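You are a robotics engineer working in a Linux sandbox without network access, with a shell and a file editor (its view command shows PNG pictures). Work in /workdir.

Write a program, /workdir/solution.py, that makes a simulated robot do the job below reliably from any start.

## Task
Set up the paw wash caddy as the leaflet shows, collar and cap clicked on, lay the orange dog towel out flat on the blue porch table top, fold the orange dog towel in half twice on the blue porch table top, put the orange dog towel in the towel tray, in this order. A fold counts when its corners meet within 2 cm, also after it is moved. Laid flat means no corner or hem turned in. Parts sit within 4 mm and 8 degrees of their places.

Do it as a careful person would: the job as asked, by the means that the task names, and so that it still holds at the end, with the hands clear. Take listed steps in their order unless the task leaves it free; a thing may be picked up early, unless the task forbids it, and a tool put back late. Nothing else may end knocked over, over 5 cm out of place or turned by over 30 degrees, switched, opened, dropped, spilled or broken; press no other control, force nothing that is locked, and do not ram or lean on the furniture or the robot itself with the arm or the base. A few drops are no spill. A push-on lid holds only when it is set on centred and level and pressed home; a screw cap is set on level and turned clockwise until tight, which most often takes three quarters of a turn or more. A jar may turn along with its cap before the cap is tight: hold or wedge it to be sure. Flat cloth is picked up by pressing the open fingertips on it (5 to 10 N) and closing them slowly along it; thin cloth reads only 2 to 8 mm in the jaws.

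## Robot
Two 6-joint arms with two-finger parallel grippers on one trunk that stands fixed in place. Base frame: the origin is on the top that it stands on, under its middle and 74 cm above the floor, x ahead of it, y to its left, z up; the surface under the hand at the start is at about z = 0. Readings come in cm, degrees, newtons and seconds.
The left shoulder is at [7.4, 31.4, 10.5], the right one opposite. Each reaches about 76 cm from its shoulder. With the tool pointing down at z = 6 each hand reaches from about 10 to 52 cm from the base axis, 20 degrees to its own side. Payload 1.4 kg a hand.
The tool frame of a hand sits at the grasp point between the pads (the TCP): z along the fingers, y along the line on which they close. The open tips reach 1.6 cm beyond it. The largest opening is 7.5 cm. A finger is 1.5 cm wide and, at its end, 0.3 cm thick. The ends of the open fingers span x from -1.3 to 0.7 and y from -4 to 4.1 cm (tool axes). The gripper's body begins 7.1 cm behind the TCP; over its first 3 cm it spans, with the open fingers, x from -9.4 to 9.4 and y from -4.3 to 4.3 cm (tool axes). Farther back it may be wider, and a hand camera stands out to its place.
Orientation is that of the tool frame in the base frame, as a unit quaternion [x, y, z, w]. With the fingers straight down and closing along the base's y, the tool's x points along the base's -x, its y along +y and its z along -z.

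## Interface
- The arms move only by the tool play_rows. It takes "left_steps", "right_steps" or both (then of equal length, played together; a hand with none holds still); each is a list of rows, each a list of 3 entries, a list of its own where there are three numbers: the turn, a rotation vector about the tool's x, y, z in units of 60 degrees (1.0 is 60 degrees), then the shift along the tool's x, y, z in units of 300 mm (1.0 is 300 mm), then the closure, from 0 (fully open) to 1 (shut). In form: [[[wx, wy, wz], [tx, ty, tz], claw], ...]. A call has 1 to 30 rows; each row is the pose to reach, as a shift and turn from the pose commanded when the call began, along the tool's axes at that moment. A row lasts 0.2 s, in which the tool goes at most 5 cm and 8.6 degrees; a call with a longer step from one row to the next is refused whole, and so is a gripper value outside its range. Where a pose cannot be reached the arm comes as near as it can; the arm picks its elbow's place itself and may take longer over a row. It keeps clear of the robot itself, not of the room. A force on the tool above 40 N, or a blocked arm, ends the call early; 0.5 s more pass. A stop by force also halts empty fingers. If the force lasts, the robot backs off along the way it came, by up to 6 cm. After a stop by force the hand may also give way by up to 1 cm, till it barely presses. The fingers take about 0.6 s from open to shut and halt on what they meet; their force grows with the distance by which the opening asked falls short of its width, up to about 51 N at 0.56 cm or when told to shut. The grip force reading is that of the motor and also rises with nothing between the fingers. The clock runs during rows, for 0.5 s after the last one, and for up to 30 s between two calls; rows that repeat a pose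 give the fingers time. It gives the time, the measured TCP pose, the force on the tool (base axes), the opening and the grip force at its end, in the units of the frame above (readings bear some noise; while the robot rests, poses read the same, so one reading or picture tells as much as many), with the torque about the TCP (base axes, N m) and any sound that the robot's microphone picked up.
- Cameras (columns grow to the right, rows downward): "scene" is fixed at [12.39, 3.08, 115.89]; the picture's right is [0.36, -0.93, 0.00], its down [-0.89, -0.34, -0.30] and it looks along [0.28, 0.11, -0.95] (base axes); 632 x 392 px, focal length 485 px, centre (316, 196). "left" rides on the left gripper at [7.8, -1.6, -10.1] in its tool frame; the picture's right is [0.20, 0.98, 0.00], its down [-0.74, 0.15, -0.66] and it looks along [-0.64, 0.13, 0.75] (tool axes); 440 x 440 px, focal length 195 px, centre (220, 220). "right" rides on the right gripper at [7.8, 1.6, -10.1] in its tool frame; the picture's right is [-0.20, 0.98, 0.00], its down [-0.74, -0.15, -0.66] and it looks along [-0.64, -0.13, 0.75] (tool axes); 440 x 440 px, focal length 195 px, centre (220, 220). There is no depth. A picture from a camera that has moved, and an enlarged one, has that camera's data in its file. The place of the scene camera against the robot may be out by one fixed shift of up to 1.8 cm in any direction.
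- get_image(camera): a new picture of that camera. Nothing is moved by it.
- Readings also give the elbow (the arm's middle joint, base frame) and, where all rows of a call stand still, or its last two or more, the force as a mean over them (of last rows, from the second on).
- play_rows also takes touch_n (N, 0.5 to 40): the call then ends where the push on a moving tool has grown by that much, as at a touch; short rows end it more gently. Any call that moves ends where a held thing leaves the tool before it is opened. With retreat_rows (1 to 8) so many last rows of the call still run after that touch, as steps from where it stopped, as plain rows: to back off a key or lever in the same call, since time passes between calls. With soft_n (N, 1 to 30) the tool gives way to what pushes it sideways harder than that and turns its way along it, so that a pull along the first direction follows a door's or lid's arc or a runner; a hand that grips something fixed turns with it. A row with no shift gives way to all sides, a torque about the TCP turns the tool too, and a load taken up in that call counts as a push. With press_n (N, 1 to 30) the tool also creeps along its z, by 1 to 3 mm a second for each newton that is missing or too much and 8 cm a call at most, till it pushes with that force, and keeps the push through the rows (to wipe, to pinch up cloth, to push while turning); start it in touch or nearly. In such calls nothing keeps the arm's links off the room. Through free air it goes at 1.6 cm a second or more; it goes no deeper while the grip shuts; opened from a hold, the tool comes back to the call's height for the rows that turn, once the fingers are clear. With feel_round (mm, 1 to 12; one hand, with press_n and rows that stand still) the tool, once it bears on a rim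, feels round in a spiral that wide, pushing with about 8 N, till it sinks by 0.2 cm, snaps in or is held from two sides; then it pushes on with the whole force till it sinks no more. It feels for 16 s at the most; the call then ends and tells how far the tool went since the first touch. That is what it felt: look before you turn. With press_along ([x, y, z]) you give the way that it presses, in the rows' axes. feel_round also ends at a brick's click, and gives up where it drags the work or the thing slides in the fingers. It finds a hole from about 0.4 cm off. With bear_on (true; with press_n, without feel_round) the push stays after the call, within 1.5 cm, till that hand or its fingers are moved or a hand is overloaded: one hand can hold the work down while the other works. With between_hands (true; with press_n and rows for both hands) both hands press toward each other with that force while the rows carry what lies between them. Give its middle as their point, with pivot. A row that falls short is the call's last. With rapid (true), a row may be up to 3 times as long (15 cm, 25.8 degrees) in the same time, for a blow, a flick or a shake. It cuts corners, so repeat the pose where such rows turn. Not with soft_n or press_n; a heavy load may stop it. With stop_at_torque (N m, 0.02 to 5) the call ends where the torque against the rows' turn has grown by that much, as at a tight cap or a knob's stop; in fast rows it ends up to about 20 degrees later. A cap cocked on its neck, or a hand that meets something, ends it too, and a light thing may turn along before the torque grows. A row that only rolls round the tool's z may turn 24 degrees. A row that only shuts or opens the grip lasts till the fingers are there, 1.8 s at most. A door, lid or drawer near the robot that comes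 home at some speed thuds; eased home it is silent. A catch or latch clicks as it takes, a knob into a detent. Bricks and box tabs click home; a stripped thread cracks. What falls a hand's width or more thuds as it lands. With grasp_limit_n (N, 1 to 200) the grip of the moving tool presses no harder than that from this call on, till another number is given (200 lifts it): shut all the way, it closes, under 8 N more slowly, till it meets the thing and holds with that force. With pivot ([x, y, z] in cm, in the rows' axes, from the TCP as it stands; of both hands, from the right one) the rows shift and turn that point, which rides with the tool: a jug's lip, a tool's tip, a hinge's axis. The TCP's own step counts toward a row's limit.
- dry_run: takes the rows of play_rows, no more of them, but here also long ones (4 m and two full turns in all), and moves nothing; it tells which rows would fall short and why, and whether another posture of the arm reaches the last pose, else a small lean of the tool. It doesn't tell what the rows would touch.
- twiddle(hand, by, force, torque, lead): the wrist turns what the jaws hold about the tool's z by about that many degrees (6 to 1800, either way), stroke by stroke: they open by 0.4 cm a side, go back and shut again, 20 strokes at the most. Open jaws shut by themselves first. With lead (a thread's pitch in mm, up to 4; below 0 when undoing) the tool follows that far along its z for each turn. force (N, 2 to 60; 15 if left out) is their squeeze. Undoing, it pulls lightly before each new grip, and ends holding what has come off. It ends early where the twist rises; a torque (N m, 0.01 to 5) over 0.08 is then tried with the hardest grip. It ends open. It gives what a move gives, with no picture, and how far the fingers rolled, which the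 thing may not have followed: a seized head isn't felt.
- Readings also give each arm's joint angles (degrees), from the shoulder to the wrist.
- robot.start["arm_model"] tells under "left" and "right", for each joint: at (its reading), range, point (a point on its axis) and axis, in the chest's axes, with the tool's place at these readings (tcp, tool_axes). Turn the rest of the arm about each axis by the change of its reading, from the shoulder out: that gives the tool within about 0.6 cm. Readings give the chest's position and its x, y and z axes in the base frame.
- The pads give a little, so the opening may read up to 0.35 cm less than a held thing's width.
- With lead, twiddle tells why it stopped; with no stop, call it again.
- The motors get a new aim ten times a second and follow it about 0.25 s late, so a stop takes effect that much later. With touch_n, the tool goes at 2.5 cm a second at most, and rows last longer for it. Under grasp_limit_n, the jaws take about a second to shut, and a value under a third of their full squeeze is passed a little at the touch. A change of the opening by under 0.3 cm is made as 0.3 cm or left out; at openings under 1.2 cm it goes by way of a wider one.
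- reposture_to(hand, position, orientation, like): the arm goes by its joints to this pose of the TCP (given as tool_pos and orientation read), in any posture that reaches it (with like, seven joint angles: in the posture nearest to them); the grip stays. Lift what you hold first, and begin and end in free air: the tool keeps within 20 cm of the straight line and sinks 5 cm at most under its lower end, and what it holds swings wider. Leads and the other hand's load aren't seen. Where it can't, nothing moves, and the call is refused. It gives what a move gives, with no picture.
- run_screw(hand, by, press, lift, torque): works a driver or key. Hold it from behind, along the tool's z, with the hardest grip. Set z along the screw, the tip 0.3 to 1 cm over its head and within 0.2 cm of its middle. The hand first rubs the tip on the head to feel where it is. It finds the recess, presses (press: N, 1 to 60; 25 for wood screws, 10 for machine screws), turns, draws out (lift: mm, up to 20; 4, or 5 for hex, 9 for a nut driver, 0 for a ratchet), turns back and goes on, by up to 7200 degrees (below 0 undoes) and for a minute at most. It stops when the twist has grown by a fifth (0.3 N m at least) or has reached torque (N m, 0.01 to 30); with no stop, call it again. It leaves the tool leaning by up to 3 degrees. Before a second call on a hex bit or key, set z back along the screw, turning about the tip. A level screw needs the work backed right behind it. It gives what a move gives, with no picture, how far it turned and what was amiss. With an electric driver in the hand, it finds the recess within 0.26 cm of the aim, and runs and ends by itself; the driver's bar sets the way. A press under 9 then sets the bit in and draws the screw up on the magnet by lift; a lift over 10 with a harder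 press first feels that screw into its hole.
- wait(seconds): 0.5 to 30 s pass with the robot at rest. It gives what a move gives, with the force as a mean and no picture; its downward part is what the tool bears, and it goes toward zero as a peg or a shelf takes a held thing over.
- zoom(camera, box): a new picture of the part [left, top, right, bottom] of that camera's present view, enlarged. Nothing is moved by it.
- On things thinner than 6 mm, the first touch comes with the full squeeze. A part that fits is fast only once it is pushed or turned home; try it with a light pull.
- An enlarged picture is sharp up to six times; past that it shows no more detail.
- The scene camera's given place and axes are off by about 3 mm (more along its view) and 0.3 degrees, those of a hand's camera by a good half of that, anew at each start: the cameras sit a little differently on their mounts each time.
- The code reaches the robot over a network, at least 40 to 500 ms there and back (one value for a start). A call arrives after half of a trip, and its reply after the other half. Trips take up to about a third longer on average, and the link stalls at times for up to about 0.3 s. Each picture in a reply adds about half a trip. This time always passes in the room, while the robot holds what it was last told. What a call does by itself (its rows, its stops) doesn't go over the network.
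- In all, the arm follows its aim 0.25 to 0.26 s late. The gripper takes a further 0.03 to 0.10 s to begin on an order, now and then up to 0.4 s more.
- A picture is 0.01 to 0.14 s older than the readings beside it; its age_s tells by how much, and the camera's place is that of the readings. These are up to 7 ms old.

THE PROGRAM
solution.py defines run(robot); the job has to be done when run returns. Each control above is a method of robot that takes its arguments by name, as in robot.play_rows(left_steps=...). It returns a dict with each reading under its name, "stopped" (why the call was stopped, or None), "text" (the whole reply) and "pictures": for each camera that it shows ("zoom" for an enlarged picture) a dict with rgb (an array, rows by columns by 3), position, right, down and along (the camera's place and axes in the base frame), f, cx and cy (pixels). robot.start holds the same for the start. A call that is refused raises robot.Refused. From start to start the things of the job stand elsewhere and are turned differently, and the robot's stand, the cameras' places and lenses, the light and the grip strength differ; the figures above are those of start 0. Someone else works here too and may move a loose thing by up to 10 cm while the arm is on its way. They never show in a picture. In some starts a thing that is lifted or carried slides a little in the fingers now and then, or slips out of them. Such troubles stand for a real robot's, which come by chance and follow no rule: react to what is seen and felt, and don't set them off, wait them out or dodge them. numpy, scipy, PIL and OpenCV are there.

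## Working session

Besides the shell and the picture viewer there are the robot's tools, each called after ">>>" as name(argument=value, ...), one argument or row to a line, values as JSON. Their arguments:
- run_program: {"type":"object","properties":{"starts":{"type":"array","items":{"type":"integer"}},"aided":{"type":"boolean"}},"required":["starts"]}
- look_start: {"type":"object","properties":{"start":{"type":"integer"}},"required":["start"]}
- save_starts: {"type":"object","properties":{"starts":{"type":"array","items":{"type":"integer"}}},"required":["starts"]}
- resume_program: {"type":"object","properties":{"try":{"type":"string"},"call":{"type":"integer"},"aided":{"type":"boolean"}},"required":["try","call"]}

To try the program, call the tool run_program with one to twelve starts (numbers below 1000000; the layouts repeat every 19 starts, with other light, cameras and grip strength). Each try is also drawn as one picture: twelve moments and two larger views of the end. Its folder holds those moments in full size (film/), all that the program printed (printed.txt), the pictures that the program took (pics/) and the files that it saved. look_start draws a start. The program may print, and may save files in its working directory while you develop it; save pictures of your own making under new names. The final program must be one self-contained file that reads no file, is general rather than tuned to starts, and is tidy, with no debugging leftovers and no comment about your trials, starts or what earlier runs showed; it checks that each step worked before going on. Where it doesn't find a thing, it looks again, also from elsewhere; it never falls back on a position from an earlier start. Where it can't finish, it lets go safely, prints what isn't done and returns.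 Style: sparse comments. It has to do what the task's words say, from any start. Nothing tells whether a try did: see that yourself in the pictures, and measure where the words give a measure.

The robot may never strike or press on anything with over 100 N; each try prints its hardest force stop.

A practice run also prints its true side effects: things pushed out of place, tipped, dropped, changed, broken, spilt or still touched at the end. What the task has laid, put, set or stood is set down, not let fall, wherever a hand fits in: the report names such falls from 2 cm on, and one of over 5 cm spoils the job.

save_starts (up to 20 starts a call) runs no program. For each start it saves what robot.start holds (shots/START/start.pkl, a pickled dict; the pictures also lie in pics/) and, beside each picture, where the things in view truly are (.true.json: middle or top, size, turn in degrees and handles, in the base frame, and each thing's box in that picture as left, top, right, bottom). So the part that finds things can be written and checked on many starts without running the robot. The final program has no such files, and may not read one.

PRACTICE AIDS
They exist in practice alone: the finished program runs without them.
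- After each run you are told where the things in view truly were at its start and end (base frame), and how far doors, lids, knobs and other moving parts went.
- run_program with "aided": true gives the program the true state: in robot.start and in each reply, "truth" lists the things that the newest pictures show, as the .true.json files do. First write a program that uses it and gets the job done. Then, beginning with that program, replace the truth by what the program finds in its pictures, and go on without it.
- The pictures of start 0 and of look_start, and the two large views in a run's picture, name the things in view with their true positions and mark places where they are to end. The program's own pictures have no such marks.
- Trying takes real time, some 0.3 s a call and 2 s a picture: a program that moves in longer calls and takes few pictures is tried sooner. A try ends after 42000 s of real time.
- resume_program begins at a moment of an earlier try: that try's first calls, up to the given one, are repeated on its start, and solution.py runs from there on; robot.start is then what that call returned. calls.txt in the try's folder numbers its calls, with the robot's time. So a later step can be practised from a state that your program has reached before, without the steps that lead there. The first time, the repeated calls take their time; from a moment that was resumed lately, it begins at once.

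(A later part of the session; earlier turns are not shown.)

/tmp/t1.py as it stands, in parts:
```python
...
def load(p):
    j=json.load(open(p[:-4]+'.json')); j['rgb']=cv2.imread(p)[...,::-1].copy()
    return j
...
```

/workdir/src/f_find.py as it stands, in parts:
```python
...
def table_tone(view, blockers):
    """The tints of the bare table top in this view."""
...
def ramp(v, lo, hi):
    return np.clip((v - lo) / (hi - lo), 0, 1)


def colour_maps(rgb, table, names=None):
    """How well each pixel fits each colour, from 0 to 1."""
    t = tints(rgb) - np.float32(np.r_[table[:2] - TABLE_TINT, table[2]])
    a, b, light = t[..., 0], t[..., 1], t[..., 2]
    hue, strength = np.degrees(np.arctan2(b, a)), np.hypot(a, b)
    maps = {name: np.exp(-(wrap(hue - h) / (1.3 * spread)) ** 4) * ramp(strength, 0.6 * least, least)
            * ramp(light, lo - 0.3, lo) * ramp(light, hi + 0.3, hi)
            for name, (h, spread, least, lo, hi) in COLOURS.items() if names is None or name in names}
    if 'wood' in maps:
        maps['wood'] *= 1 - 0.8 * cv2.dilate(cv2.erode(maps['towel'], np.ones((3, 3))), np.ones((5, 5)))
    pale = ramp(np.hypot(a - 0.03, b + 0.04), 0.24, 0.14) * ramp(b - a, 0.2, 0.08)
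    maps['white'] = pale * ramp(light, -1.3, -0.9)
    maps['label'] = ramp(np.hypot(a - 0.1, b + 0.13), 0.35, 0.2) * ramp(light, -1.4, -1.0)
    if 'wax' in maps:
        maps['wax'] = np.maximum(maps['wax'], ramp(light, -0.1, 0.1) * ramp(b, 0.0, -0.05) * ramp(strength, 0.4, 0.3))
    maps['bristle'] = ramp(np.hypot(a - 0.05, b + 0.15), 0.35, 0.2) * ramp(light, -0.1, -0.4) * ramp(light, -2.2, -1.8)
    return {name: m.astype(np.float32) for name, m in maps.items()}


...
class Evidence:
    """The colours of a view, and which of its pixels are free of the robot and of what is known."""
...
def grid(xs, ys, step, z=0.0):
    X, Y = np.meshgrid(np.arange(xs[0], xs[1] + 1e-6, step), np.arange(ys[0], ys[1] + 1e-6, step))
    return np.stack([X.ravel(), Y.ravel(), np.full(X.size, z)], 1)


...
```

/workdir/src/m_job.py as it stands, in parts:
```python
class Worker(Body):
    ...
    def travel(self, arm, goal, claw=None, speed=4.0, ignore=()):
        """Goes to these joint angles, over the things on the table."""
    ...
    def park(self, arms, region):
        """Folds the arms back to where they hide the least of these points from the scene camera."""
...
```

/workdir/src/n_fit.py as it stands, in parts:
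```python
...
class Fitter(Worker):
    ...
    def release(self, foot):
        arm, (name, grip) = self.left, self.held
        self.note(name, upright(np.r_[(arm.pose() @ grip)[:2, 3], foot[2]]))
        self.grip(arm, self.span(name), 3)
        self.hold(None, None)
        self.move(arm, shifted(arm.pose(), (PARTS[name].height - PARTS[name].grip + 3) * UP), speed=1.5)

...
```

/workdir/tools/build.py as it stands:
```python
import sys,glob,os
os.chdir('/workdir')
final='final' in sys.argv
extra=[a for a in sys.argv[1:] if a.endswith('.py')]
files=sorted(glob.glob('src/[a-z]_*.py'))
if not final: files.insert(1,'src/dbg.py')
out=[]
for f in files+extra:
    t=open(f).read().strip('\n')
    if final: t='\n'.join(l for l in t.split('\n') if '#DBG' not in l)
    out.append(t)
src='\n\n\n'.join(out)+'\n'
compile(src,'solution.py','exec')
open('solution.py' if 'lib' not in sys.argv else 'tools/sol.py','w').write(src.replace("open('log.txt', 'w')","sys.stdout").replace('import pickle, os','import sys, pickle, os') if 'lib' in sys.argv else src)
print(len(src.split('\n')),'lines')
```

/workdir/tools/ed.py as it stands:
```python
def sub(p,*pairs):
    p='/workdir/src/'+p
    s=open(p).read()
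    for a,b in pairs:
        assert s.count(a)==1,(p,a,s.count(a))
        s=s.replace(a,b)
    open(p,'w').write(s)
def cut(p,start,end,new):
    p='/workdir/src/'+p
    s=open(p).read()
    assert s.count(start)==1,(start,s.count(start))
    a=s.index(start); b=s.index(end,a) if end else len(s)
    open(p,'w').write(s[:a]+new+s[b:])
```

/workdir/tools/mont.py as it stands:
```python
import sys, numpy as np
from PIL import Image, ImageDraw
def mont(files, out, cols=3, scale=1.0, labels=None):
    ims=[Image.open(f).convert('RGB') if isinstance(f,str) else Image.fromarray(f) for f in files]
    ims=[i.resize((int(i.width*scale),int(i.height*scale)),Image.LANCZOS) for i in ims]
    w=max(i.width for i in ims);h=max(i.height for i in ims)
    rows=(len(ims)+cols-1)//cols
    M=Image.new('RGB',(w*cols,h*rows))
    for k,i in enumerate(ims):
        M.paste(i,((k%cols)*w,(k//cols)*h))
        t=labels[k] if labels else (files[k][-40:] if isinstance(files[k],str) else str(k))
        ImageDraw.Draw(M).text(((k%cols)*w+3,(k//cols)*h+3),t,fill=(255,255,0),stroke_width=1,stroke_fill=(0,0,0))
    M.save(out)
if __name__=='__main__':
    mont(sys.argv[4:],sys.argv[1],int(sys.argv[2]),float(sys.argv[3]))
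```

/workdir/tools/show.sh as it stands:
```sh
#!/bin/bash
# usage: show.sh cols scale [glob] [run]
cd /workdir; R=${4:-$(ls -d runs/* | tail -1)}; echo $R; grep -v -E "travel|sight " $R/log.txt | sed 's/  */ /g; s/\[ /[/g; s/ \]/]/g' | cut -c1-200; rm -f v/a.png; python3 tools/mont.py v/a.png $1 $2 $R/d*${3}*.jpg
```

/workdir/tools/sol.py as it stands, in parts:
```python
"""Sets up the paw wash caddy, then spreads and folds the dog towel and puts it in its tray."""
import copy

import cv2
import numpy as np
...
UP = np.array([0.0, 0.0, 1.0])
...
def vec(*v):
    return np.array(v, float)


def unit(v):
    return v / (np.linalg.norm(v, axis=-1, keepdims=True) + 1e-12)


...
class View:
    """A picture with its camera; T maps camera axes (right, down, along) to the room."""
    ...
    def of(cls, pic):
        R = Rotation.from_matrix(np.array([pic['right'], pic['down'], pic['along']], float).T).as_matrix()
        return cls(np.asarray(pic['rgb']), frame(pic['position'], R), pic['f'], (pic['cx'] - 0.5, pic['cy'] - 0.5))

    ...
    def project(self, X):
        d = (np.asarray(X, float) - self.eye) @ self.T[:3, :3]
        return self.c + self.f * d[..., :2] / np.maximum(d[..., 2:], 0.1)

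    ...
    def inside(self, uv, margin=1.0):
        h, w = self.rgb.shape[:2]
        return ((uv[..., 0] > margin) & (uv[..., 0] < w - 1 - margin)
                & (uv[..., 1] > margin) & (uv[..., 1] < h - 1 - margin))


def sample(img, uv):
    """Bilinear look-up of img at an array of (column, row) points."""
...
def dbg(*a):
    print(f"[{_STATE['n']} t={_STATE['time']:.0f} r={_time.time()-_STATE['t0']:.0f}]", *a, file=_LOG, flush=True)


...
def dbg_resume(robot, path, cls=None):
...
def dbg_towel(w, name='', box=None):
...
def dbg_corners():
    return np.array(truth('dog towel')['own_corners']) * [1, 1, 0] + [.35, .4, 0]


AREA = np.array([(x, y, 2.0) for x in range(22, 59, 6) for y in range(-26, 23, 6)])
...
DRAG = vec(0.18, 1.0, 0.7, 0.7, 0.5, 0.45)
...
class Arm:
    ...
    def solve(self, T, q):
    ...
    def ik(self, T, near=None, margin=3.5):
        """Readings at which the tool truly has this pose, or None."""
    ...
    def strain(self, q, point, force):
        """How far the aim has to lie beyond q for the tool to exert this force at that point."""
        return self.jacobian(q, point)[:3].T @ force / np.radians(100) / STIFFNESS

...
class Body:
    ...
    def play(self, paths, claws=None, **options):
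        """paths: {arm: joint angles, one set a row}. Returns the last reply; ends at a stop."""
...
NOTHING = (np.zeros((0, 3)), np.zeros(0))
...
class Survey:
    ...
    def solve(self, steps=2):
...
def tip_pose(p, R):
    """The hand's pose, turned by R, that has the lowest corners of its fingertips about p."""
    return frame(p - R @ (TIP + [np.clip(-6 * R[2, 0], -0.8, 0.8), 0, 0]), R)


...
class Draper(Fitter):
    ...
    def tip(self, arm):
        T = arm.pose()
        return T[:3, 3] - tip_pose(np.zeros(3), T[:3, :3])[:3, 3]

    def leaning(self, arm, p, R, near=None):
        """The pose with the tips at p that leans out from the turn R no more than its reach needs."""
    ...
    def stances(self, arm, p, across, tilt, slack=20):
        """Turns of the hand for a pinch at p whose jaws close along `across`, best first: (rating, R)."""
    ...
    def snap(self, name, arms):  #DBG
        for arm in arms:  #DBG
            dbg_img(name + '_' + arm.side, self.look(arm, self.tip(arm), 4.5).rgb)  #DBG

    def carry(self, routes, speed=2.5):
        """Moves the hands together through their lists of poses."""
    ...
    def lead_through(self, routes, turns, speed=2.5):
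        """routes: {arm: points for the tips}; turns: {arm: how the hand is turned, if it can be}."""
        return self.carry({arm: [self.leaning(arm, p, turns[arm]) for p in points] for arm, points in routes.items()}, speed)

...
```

View /workdir/v/a.png

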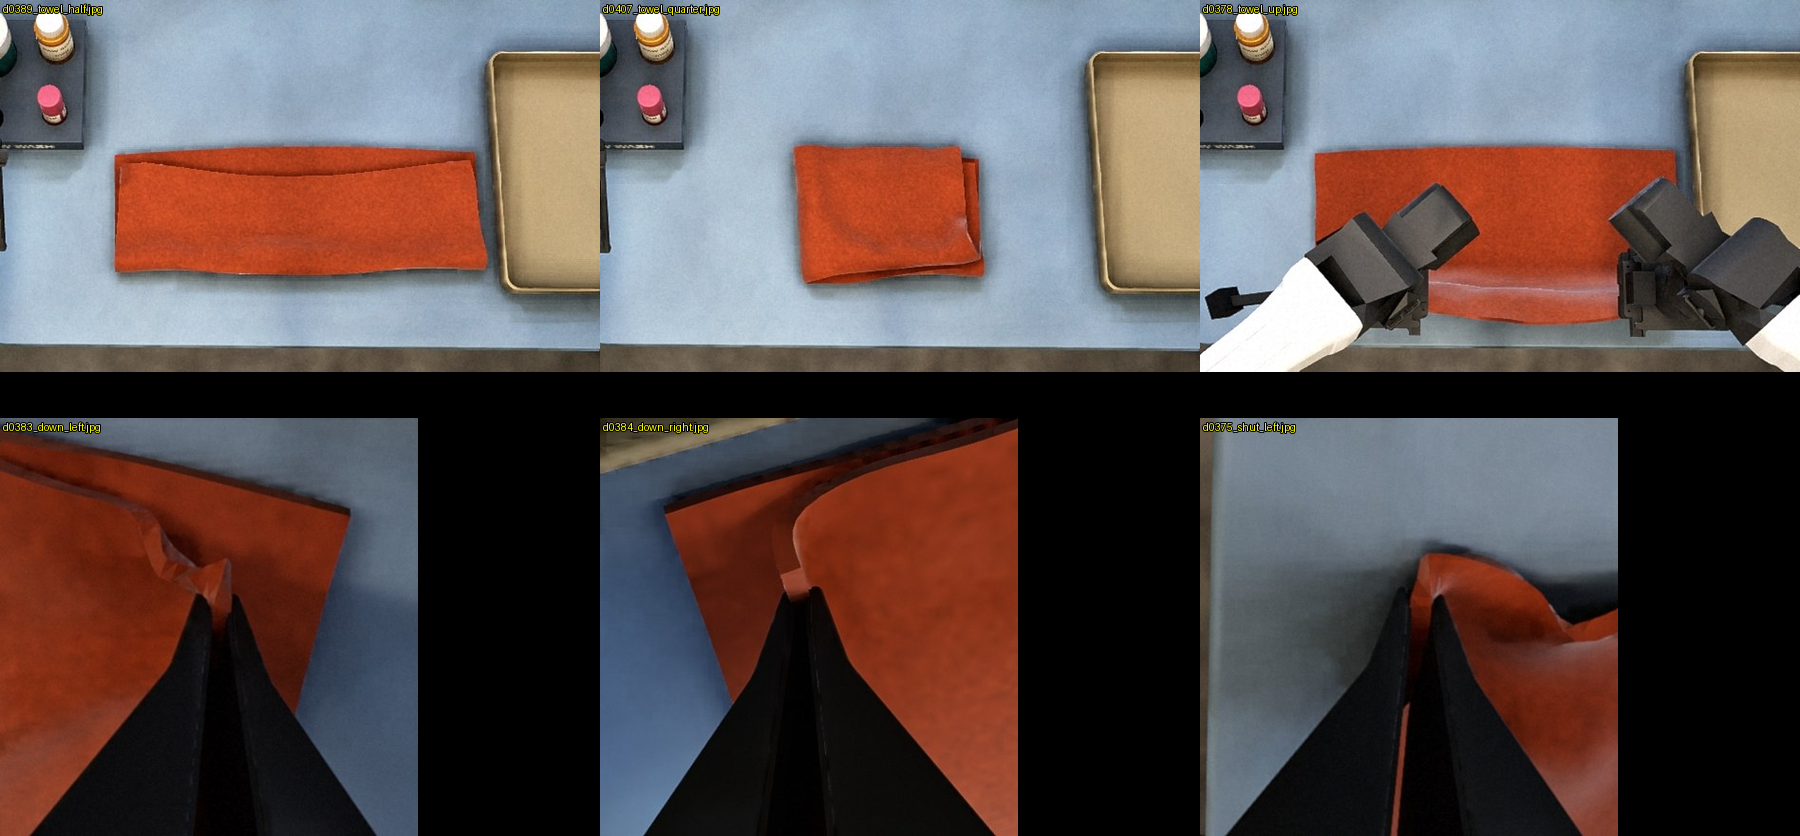

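```bash
cd /workdir && cat > /tmp/exp.py <<'E'
def slide(w,a,p,d,top,force):
    R=w.stances(a,p,d,0)[0][1]
    w.travel(a,a.ik(w.leaning(a,vec(p[0],p[1],8),R)),1.0)
    for z,speed in ((top+2.0,2.0),(top,0.7)):
        w.carry({a:[tip_pose(vec(p[0],p[1],z),R)]},speed)
    push=a.strain(a.q,w.tip(a),-force*UP)
    w.play({a:[a.aim+t*push for t in (0.3,0.6,1)]})
    dbg('pressed',w.tip(a)-p,a.force); w.snap('p',[a])
    q0=a.ik(tip_pose(vec(p[0],p[1],top),R),a.q,0); aim=a.aim.copy()
    dq=a.ik(tip_pose(vec(p[0],p[1],top)+d,R),a.q,0)-q0
    ahead=np.clip(12*DRAG*dq+aim-push-a.q,*a.lag)-(aim-push-a.q)
    w.play({a:[aim+t*dq+min(1,2*t)*ahead for t in np.linspace(0,1,7)[1:]]})
    dbg('slid',w.tip(a)-p,d,a.force); w.snap('s',[a])
    w.play({a:[a.q+t*(a.aim-a.q) for t in (0.5,0)]})
    w.lead_through({a:[w.tip(a)+2*UP,w.tip(a)+8*UP]},{a:R},1.5)
def run(robot):
    w=dbg_resume(robot,'026_start2/ck_half_389.pkl',Draper)
    L,R=w.arms
    c=dbg_corners()
    slide(w,L,c[0]+[-1.5,-1.5,0],c[1]-c[0],0.8,2)
    w.park([L],AREA); dbg_towel(w,'l')
    slide(w,R,c[3]+[-1.5,1.5,0],c[2]-c[3],0.8,5)
    w.park([R],AREA); dbg_towel(w,'r')
    slide(w,L,(c[0]+c[3])/2+[-3.5,0,0],vec(2.5,0,0),0.8,0.5)
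    w.park([L],AREA); dbg_towel(w,'m')
E
python3 tools/build.py /tmp/exp.py
```

```text
1775 lines
```

>>> resume_program(
  try="026_start2",
  call=389,
  aided=true,
)

```text
start 2: the program ran to its end; ended at 638 s after 33 calls; force stops 0; side effects: none; picture: runs/029_start2/film.png
truly, at the start (base frame, cm): paw washer middle [25.9, 12.1, 4.1], turned 2.0 degrees; paw soap middle [31.5, 32.7, 5.0], turned 131.0 degrees; paw balm stick middle [37.3, 16.5, 3.8], turned 30.0 degrees; mud brush middle [45.9, 17.1, 3.5], turned 145.0 degrees; bristle liner middle [24.3, 31.6, 4.5], turned 85.0 degrees; splash collar middle [53.5, 45.2, 1.4], turned 125.0 degrees; balm cap middle [40.5, 58.3, 1.1], turned -74.0 degrees; orange dog towel middle [39.3, -4.0, 2.3], its own corners [[42.2, -6.6, 0.4], [51.3, -1.4, 0.3], [44.8, -5.9, 2.0], [25.8, -17.2, 1.2]], 27% lying open; blue porch table top top [57.5, 0.0, 0.0], turned -180.0 degrees; tray top [40.0, -35.0, 0.4], turned -90.0 degrees; towel tray middle [40.0, -35.0, 1.5], turned -90.0 degrees; paw wash caddy middle [50.0, 29.5, 1.5], turned -90.0 degrees
truly, at the end (base frame, cm): paw washer middle [53.1, 32.8, 4.6], turned 42.0 degrees; paw soap middle [54.1, 25.2, 5.5], turned 119.0 degrees; paw balm stick middle [46.1, 25.2, 4.3], turned 47.0 degrees; mud brush middle [45.4, 33.0, 4.0], turned 167.0 degrees; bristle liner middle [53.0, 32.8, 5.4], turned 48.0 degrees; splash collar middle [53.1, 32.8, 8.9], turned 110.0 degrees; balm cap middle [46.1, 25.2, 7.5], turned -120.0 degrees; orange dog towel middle [35.6, -2.1, 0.7], its own corners [[41.3, 18.0, 0.9], [42.7, 18.8, 0.3], [42.7, -23.0, 0.3], [41.4, -22.0, 1.4]], 53% lying open; blue porch table top top [57.5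, 0.0, 0.0], turned -180.0 degrees; tray top [40.0, -35.0, 0.4], turned -90.0 degrees; towel tray middle [40.0, -35.0, 1.5], turned -90.0 degrees; paw wash caddy middle [50.0, 29.5, 1.5], turned -90.0 degrees
```

```bash
cd /workdir; tools/show.sh 3 0.9
```

```text
runs/029_start2
[393 t=595 r=80] pressed [-0.15 0.08 0.77] [1. 0.9 1.5]
[395 t=597 r=89] slid [0.81 0.77 0.79] [1.4 0.7 0.] [-3.7 0. 0.8]
[400 t=603 r=101] towel l [[41.3, 18.0, 0.9], [42.7, 18.8, 0.3], [42.5, -23.0, 0.3], [41.3, -22.0, 1.4]] open 0.54 top 2.3 sides [40. 1.72 41.8 1.91]
[404 t=611 r=112] pressed [-0.24 -0. 0.62] [-0.2 -0.4 5.7]
[406 t=613 r=121] slid [-0.07 -0.28 0.59] [1.2 -1. 0.] [-4.4 0.8 5.8]
[411 t=620 r=134] towel r [[41.3, 18.0, 0.9], [42.7, 18.8, 0.3], [42.6, -23.0, 0.3], [41.4, -22.0, 1.4]] open 0.54 top 2.3 sides [40. 1.72 41.8 1.91]
[415 t=628 r=143] pressed [-0.1 0. 0.82] [0.3 -0.6 2.4]
[417 t=630 r=149] slid [2.11 0.03 1.01] [2.5 0. 0.] [-4.6 3.3 -0.5]
[422 t=637 r=160] towel m [[41.3, 18.0, 0.9], [42.7, 18.8, 0.3], [42.7, -23.0, 0.3], [41.4, -22.0, 1.4]] open 0.53 top 2.2 sides [40. 1.72 41.8 1.97]
```

View /workdir/v/a.png

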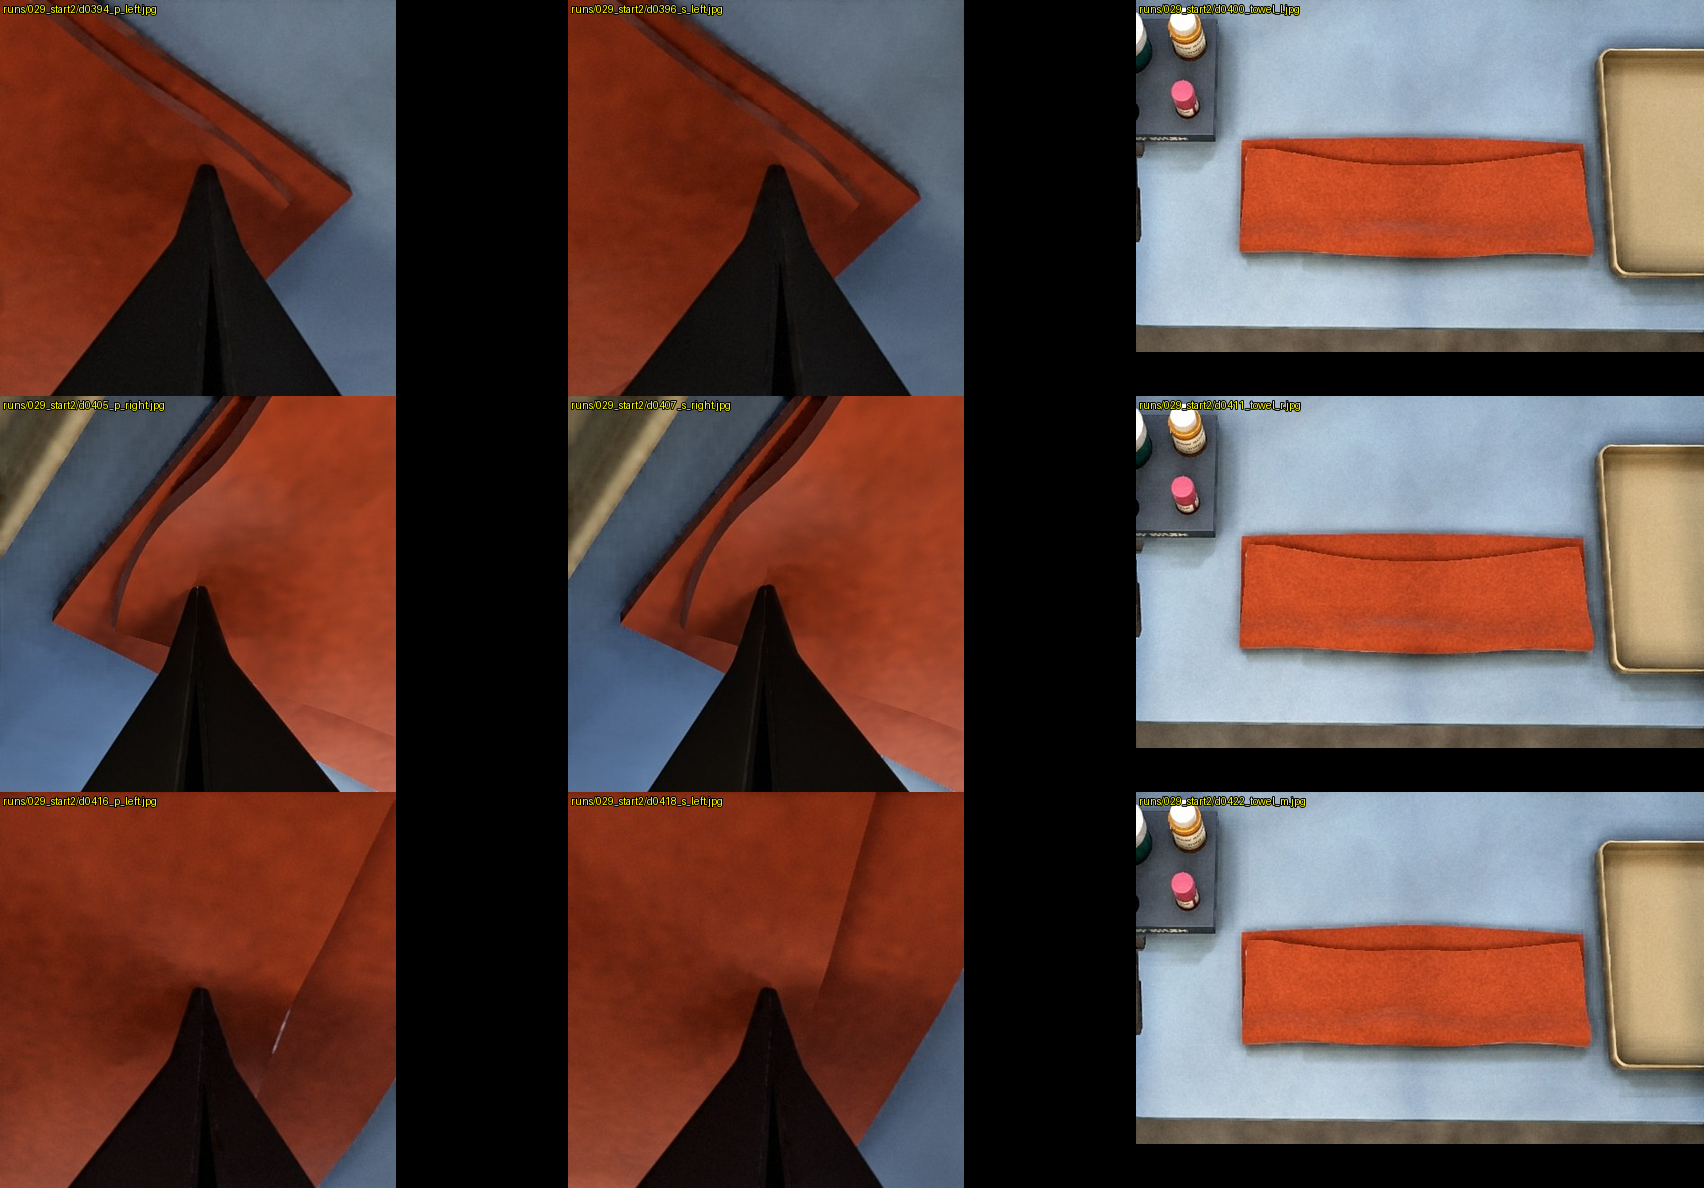

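```bash
cd /workdir
python3 - <<'E'
import json,cv2,numpy as np,sys
sys.path.insert(0,'tools')
from sol import *
tiles=[]
for k in range(19):
    j=json.load(open(f'shots/{k}/pics/000_scene.json')); j['rgb']=cv2.imread(f'shots/{k}/pics/000_scene.png')[...,::-1]
    v=View.of(j); d=v.eye-[36,-2,0]
    print(k,np.round(v.eye),'f',round(v.f),'obl',round(np.degrees(np.arctan2(np.hypot(*d[:2]),d[2]))),'px/cm',round(v.f/np.linalg.norm(d),1), 'in', v.inside(v.project(np.array([[21,-46,0],[55,-46,0],[21,35,0],[55,35,0]]))).astype(int),end=' | ' if k%2==0 else '\n')
    X,Y=np.meshgrid(np.arange(70,10,-.3),np.arange(45,-50,-.3),indexing='ij')
    t=sample(np.ascontiguousarray(v.rgb),v.project(np.stack([X,Y,0*X],-1))).copy()
    cv2.putText(t,str(k),(3,15),0,.5,(255,255,0)); tiles.append(t)
tiles.append(0*t)
cv2.imwrite('v/a.png',np.vstack([np.hstack(tiles[i:i+5]) for i in range(0,20,5)])[...,::-1])
E
```

```text
0 [ 12.   3. 116.] f 485 obl 12 px/cm 4.1 in [0 1 1 1] | 1 [ 17.  18. 112.] f 482 obl 14 px/cm 4.2 in [1 1 1 1]
2 [  9.  12. 114.] f 416 obl 15 px/cm 3.5 in [1 1 1 1] | 3 [  1. -47.  89.] f 352 obl 33 px/cm 3.3 in [1 1 1 1]
4 [ -7. -72. 115.] f 503 obl 36 px/cm 3.6 in [1 1 1 1] | 5 [  1. -31. 143.] f 538 obl 18 px/cm 3.6 in [1 1 1 1]
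6 [ 19.  14. 115.] f 526 obl 12 px/cm 4.5 in [1 1 1 1] | 7 [ 21.  19. 111.] f 421 obl 13 px/cm 3.7 in [1 1 1 1]
8 [ 23.  40. 107.] f 476 obl 22 px/cm 4.1 in [1 0 1 1] | 9 [ 16.  20. 113.] f 457 obl 15 px/cm 3.9 in [1 1 1 1]
10 [-9. 97. 98.] f 538 obl 48 px/cm 3.7 in [1 1 1 1] | 11 [ 11.   2. 113.] f 446 obl 13 px/cm 3.9 in [1 1 1 1]
12 [ 12. -21. 108.] f 361 obl 16 px/cm 3.2 in [1 1 1 1] | 13 [ 24. -29. 109.] f 337 obl 15 px/cm 3.0 in [1 1 1 1]
14 [ 18.  12. 112.] f 459 obl 12 px/cm 4.0 in [1 1 1 1] | 15 [  7.  -7. 109.] f 437 obl 15 px/cm 3.9 in [1 1 1 1]
16 [ 16.  25. 111.] f 463 obl 17 px/cm 4.0 in [1 1 1 1] | 17 [ 11.  11. 110.] f 449 obl 14 px/cm 3.9 in [1 1 1 1]
18 [ 19.  13. 113.] f 447 obl 11 px/cm 3.9 in [1 1 1 1] | 
```

View /workdir/v/a.png

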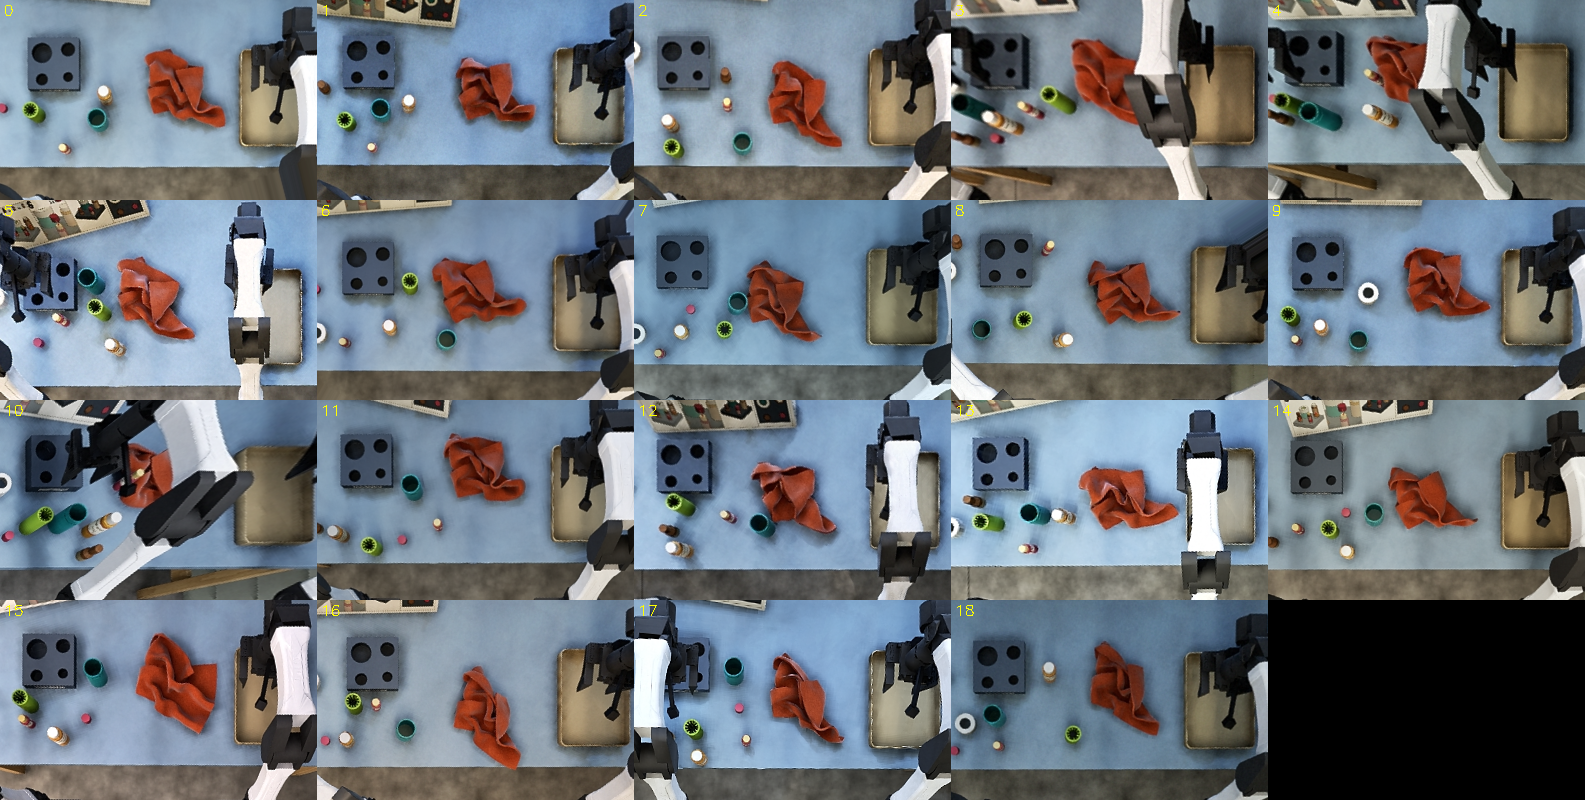

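```bash
cd /workdir
cat > src/g_towel.py <<'E'
LONG, SHORT, THICK = 41.7, 27.3, 0.37


def square_to(v):
    """The level direction a quarter turn to the left of v."""
    return np.cross(UP, v)


class Sheet:
    """The towel's outline from above, pieced together from views."""
    CELL = 0.15

    def __init__(self, xs, ys):
        self.X = np.stack(np.meshgrid(np.arange(*xs, self.CELL), np.arange(*ys, self.CELL), 0.0), -1)[:, :, 0]
        self.known = np.zeros(self.X.shape[:2], bool)
        self.red = self.known.copy()

    def add(self, e, z=0.3):
        """Fills in what this view shows of the cells that are still unknown."""
        uv = e.view.project(self.X + z * UP)
        new = (sample(e.free, uv) > 0.99) & ((self.X - e.view.eye) @ e.view.T[:3, 2] > 2) & ~self.known
        self.red[new] = (sample(e.maps['red'], uv) > 0.5)[new]
        self.known |= new
        mask = cv2.morphologyEx(self.red.astype(np.uint8), cv2.MORPH_CLOSE, np.ones((5, 5)))
        contours = cv2.findContours(mask, cv2.RETR_EXTERNAL, cv2.CHAIN_APPROX_NONE)[0]
        rim = max(contours, key=cv2.contourArea, default=np.zeros((1, 1, 2), np.int32))
        mask = cv2.drawContours(0 * mask, [rim], -1, 1, -1)
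        self.area = mask.sum() * self.CELL ** 2
        self.middle = self.X[mask > 0].mean(0)
        self.depth = cv2.distanceTransform(mask, cv2.DIST_L2, 5) * self.CELL
        cells = rim[::-1, 0, 1], rim[::-1, 0, 0]
        self.rim = self.X[cells]
        self.sure = ndimage.binary_erosion(self.known, iterations=3)[cells]
        return self

    def depth_at(self, P):
        return sample(self.depth, (P - self.X[0, 0])[..., :2] / self.CELL)

    def along_rim(self, ahead):
        s = np.r_[0, np.cumsum(np.linalg.norm(self.rim - np.roll(self.rim, -1, 0), axis=1))]
        return np.stack([np.interp(s[:-1] + ahead, s[:-1], c, period=s[-1] + 1e-6) for c in self.rim.T], 1)

    def tips(self):
        """The outline's outward corners: (point, angle, whether its sides are in plain view)."""
        a, b = (unit(self.along_rim(s) - self.rim) for s in (3.0, -3.0))
        angle = np.degrees(np.arctan2(np.cross(a, b)[:, 2], (a * b).sum(1))) % 360
        sharpest = angle == ndimage.minimum_filter1d(angle, 35, mode='wrap')
        plain = ndimage.minimum_filter1d(self.sure, 15, mode='wrap')
        found = []
        for k in np.flatnonzero(sharpest & (angle < 140)):
            if all(np.linalg.norm(self.rim[k] - p) > 2 for p, _, _ in found):
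                found.append((self.rim[k], angle[k], plain[k]))
        return found

    def hem(self, start, way, near, far, slack):
        """Fits a straight piece of the outline near the line from `start` along `way`: a point and a direction."""
        P = self.rim[self.sure] - start
        s, off = P @ way, P @ square_to(way)
        tangent = unit(self.along_rim(0.6) - self.along_rim(-0.6))[self.sure]
        on = (s > near) & (s < far) & (np.abs(off) < slack) & (np.abs(tangent @ way) > 0.85)
        if on.sum() * self.CELL < 1.0:
            return None
        s, off = s[on], off[on]
        line = vec(np.median(off), 0)
        for spread in (0.5, 0.25, 0.15):
            w = 1 / (1 + ((off - line[0] - line[1] * s) / spread) ** 2)
            A = np.c_[np.ones(len(s)), s]
            line = np.linalg.solve(A.T @ (A * w[:, None]) + np.diag([0, 8.0]), A.T @ (w * off))
        return start + line[0] * square_to(way), unit(way + line[1] * square_to(way))

    def corner(self, guess, a, b, slack=1.8, reach=6.0):
        """Where the two hems meet that run from about `guess` along a and b, or None."""
        for slack in (slack, 0.7):
            hems = [self.hem(guess, way, 0.6, reach, slack) for way in (a, b)]
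            if hems[0] is None or hems[1] is None:
                return None
            (p, a), (q, b) = hems
            guess = p + a * np.cross(q - p, b)[2] / np.cross(a, b)[2]
        return guess

    def box(self):
        """The least rectangle round the outline: its corners (near left, far left, far right, near right)."""
        P = cv2.boxPoints(cv2.minAreaRect(self.rim[:, :2].astype(np.float32)))
        P = np.c_[P, np.zeros(4)][np.argsort(-np.arctan2(*(P - P.mean(0)).T[::-1]))]
        ahead = [unit(P[(k + 1) % 4] - P[k])[0] for k in range(4)]
        return np.roll(P, -np.argmax(ahead), 0)

    def corners(self):
        """The box's corners, each set where its own two hems meet, or None if one of them is missing."""
        P = self.box()
        C = [self.corner(P[k], unit(P[k - 1] - P[k]), unit(P[k - 3] - P[k]), 2.5) for k in range(4)]
        return None if any(c is None for c in C) else np.array(C)

    def is_flat(self):
        """Tells if the outline is that of the whole towel, with no corner or hem turned in."""
        C = self.corners()
        if C is None:
            return False
        lengths = np.sort(np.linalg.norm(C - np.roll(C, 1, 0), axis=1)) - [SHORT, SHORT, LONG, LONG]
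        blunt = np.linalg.norm(self.rim - C[:, None], axis=2).min(1).max()
        dent = np.max(np.min([(self.rim - C[k]) @ square_to(unit(C[k - 1] - C[k])) for k in range(4)], 0))
        dbg('flat?', C[:, :2].round(1).tolist(), lengths, round(blunt, 2), round(dent, 2), round(self.area / LONG / SHORT, 3))  #DBG
        return lengths.min() > -1.3 and lengths.max() < 2 and blunt < 0.8 and dent < 1.5 and self.area > 0.96 * LONG * SHORT

    def pairs(self):
        """Pairs of corners to lift the towel by, rated: far apart is good, the ends of a long hem are best."""
        tips, out = self.tips(), []
        for (p, a, plain), (q, b, clear) in itertools.combinations(tips, 2):
            far = np.linalg.norm(p - q)
            likely = np.interp([a, b], [20, 40, 70, 80, 102, 112, 135], [0.4, 0.7, 0.75, 1, 1, 0.6, 0.1]) * np.where([plain, clear], 1, 0.6)
            edge = self.depth_at(p + np.linspace(0.1, 0.9, 20)[:, None] * (q - p))
            hem = np.interp(far - LONG, [-6, -1.2, 0.8, 2.5], [0, 1, 1, 0]) * likely.prod() * (0.6 + 0.4 * (edge < 1.2).mean())
            if far > 14:
                out.append((far / 10 + likely.mean() + 3 * hem, p, q))
        return out

    def pinch_spot(self, tip, way, span):
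        """The point nearest to a corner for one fingertip such that the other, `span` along `way`, is on cloth too."""
        P = tip + grid((-7, 7), (-7, 7), 0.25)
        P = P[(self.depth_at(P + span * way) > 0.9) & (self.depth_at(P) > 1.5) & (self.depth_at(P + span / 2 * way) > 1.3)]
        return P[np.linalg.norm(P + span / 2 * way - tip, axis=1).argmin()] if len(P) else None
E
python3 - <<'E'
import sys; sys.path.insert(0,'/workdir/tools')
from ed import *
sub('a_geom.py',("import copy\n","import copy\nimport itertools\n"))
sub('f_find.py',("    maps['bristle'] =","    maps['red'] = ramp(a, 0.2, 0.5) * ramp(b, 0.15, 0.0)\n    maps['bristle'] ="))
E
python3 tools/build.py lib && cat > /tmp/t2.py <<'E'
import sys,glob; sys.path.insert(0,'/workdir/tools')
from sol import *
import json
def load(p):
    j=json.load(open(p[:-4]+'.json')); j['rgb']=cv2.imread(p)[...,::-1].copy()
    return View.of(j)
out=[]
files=[(r,sorted(glob.glob(f'/workdir/runs/{r}/pics/*zoom.png'))) for r in ('018_start2','019_start2','021_start2','022_start2','023_start2','028_start20','028_start24','028_start29','028_start33')]
for r,fs in files:
    fs=[f for f in fs if json.load(open(f[:-4]+'.json'))['position'][2]>80]
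    tb=table_tone(load(f'/workdir/runs/{r}/pics/000_scene.png'),NOTHING)
    for f in (fs[-1:] if '023' not in r else [fs[0],fs[1],fs[-1]]):
        e=Evidence(load(f),tb,NOTHING)
        s=Sheet((14,62),(-36,36)).add(e)
        im=sample(e.view.rgb,e.view.project(s.X+0.3*UP)).copy()
        px=lambda p: tuple(((p-s.X[0,0])[:2]/s.CELL).round().astype(int).tolist())
        for p,k in zip(s.rim,s.sure): im[px(p)[1],px(p)[0]]=(255,255,0) if k else (0,0,255)
        for p,a,pl in s.tips(): cv2.circle(im,px(p),4,(0,255,0),1); cv2.putText(im,str(int(a)),px(p),0,.4,(255,255,255))
        pr=sorted(s.pairs(),key=lambda o:-o[0])
        if pr: cv2.line(im,px(pr[0][1]),px(pr[0][2]),(0,255,255),1)
        print(r,f[-12:],s.is_flat(),[round(p[0],1) for p in pr[:3]])
        out.append(im)
out+=[0*im]*(-len(out)%6)
cv2.imwrite('/workdir/v/a.png',np.vstack([np.hstack(out[i:i+6]) for i in range(0,len(out),6)])[...,::-1])
E
python3 /tmp/t2.py
```

```text
1873 linesTraceback (most recent call last):
  File "/tmp/t2.py", line 11, in <module>
    tb=table_tone(load(f'/workdir/runs/{r}/pics/000_scene.png'),NOTHING)
                  ~~~~^^^^^^^^^^^^^^^^^^^^^^^^^^^^^^^^^^^^^^^^^
  File "/tmp/t2.py", line 5, in load
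    j=json.load(open(p[:-4]+'.json')); j['rgb']=cv2.imread(p)[...,::-1].copy()
                ~~~~^^^^^^^^^^^^^^^^
FileNotFoundError: [Errno 2] No such file or directory: '/workdir/runs/018_start2/pics/000_scene.json'
```

View /workdir/v/a.png

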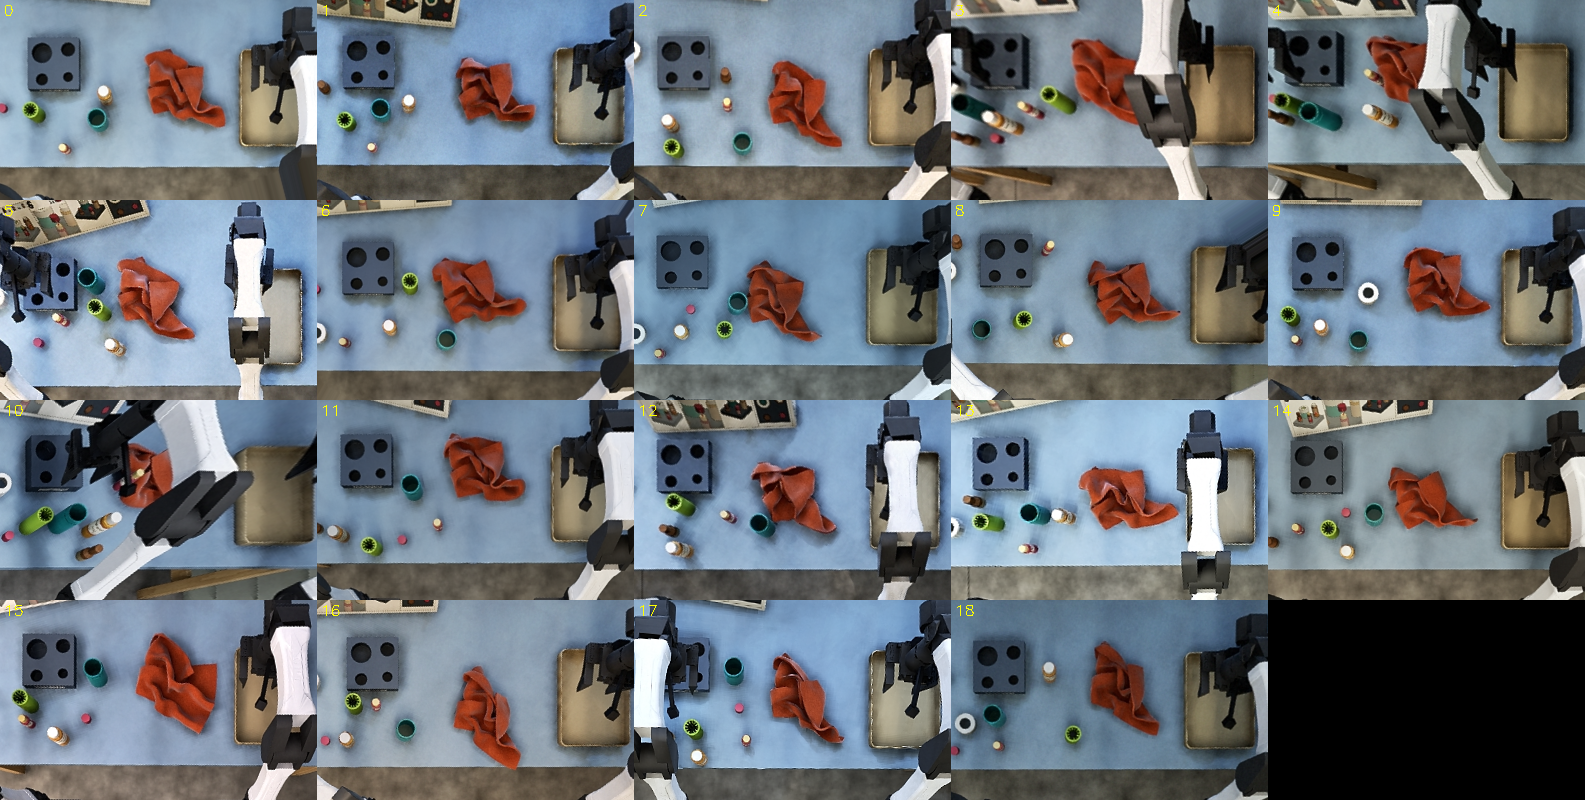

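```bash
cd /workdir && sed -i "s#tb=table_tone(load(f'/workdir/runs/{r}/pics/000_scene.png'),NOTHING)#tb=table_tone(load(f'/workdir/runs/{r}/pics/000_scene.png' if '028' in r else '/workdir/shots/2/pics/000_scene.png'),NOTHING)#" /tmp/t2.py && rm v/a.png; python3 /tmp/t2.py
```

```text
018_start2 363_zoom.png False [np.float64(7.3), np.float64(6.8), np.float64(5.6)]
019_start2 395_zoom.png False [np.float64(7.7), np.float64(6.7), np.float64(5.8)]
021_start2 396_zoom.png False [np.float64(6.0), np.float64(6.0), np.float64(6.0)]
022_start2 419_zoom.png False [np.float64(7.3), np.float64(6.0), np.float64(5.9)]
[0 t=0 r=1] flat? [[46.0, 11.6], [54.8, 7.9], [53.1, -31.9], [47.5, -31.1]] [-21.7  -17.71  -1.87   1.06] 0.67 0.39 0.314
023_start2 415_zoom.png False [np.float64(7.9), np.float64(7.2), np.float64(6.8)]
[0 t=0 r=1] flat? [[23.5, 18.2], [50.6, 18.7], [50.3, -23.3], [22.8, -22.3]] [-0.21  0.26 -1.16  0.3 ] 0.25 0.75 0.996
023_start2 421_zoom.png True [np.float64(8.2), np.float64(7.7), np.float64(5.9)]
[0 t=0 r=2] flat? [[23.8, 18.9], [37.7, 18.3], [35.1, -23.2], [19.8, -20.3]] [-13.43 -11.73  -2.33  -0.13] 1.4 2.61 0.503
023_start2 440_zoom.png False [np.float64(8.0), np.float64(7.2), np.float64(5.3)]
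028_start20 342_zoom.png False [np.float64(3.5), np.float64(3.4), np.float64(3.1)]
028_start24 327_zoom.png False [np.float64(4.0), np.float64(3.6), np.float64(3.0)]
028_start29 345_zoom.png False [np.float64(3.9), np.float64(3.4), np.float64(2.8)]
028_start33 353_zoom.png False [np.float64(3.7), np.float64(3.5), np.float64(2.9)]
```

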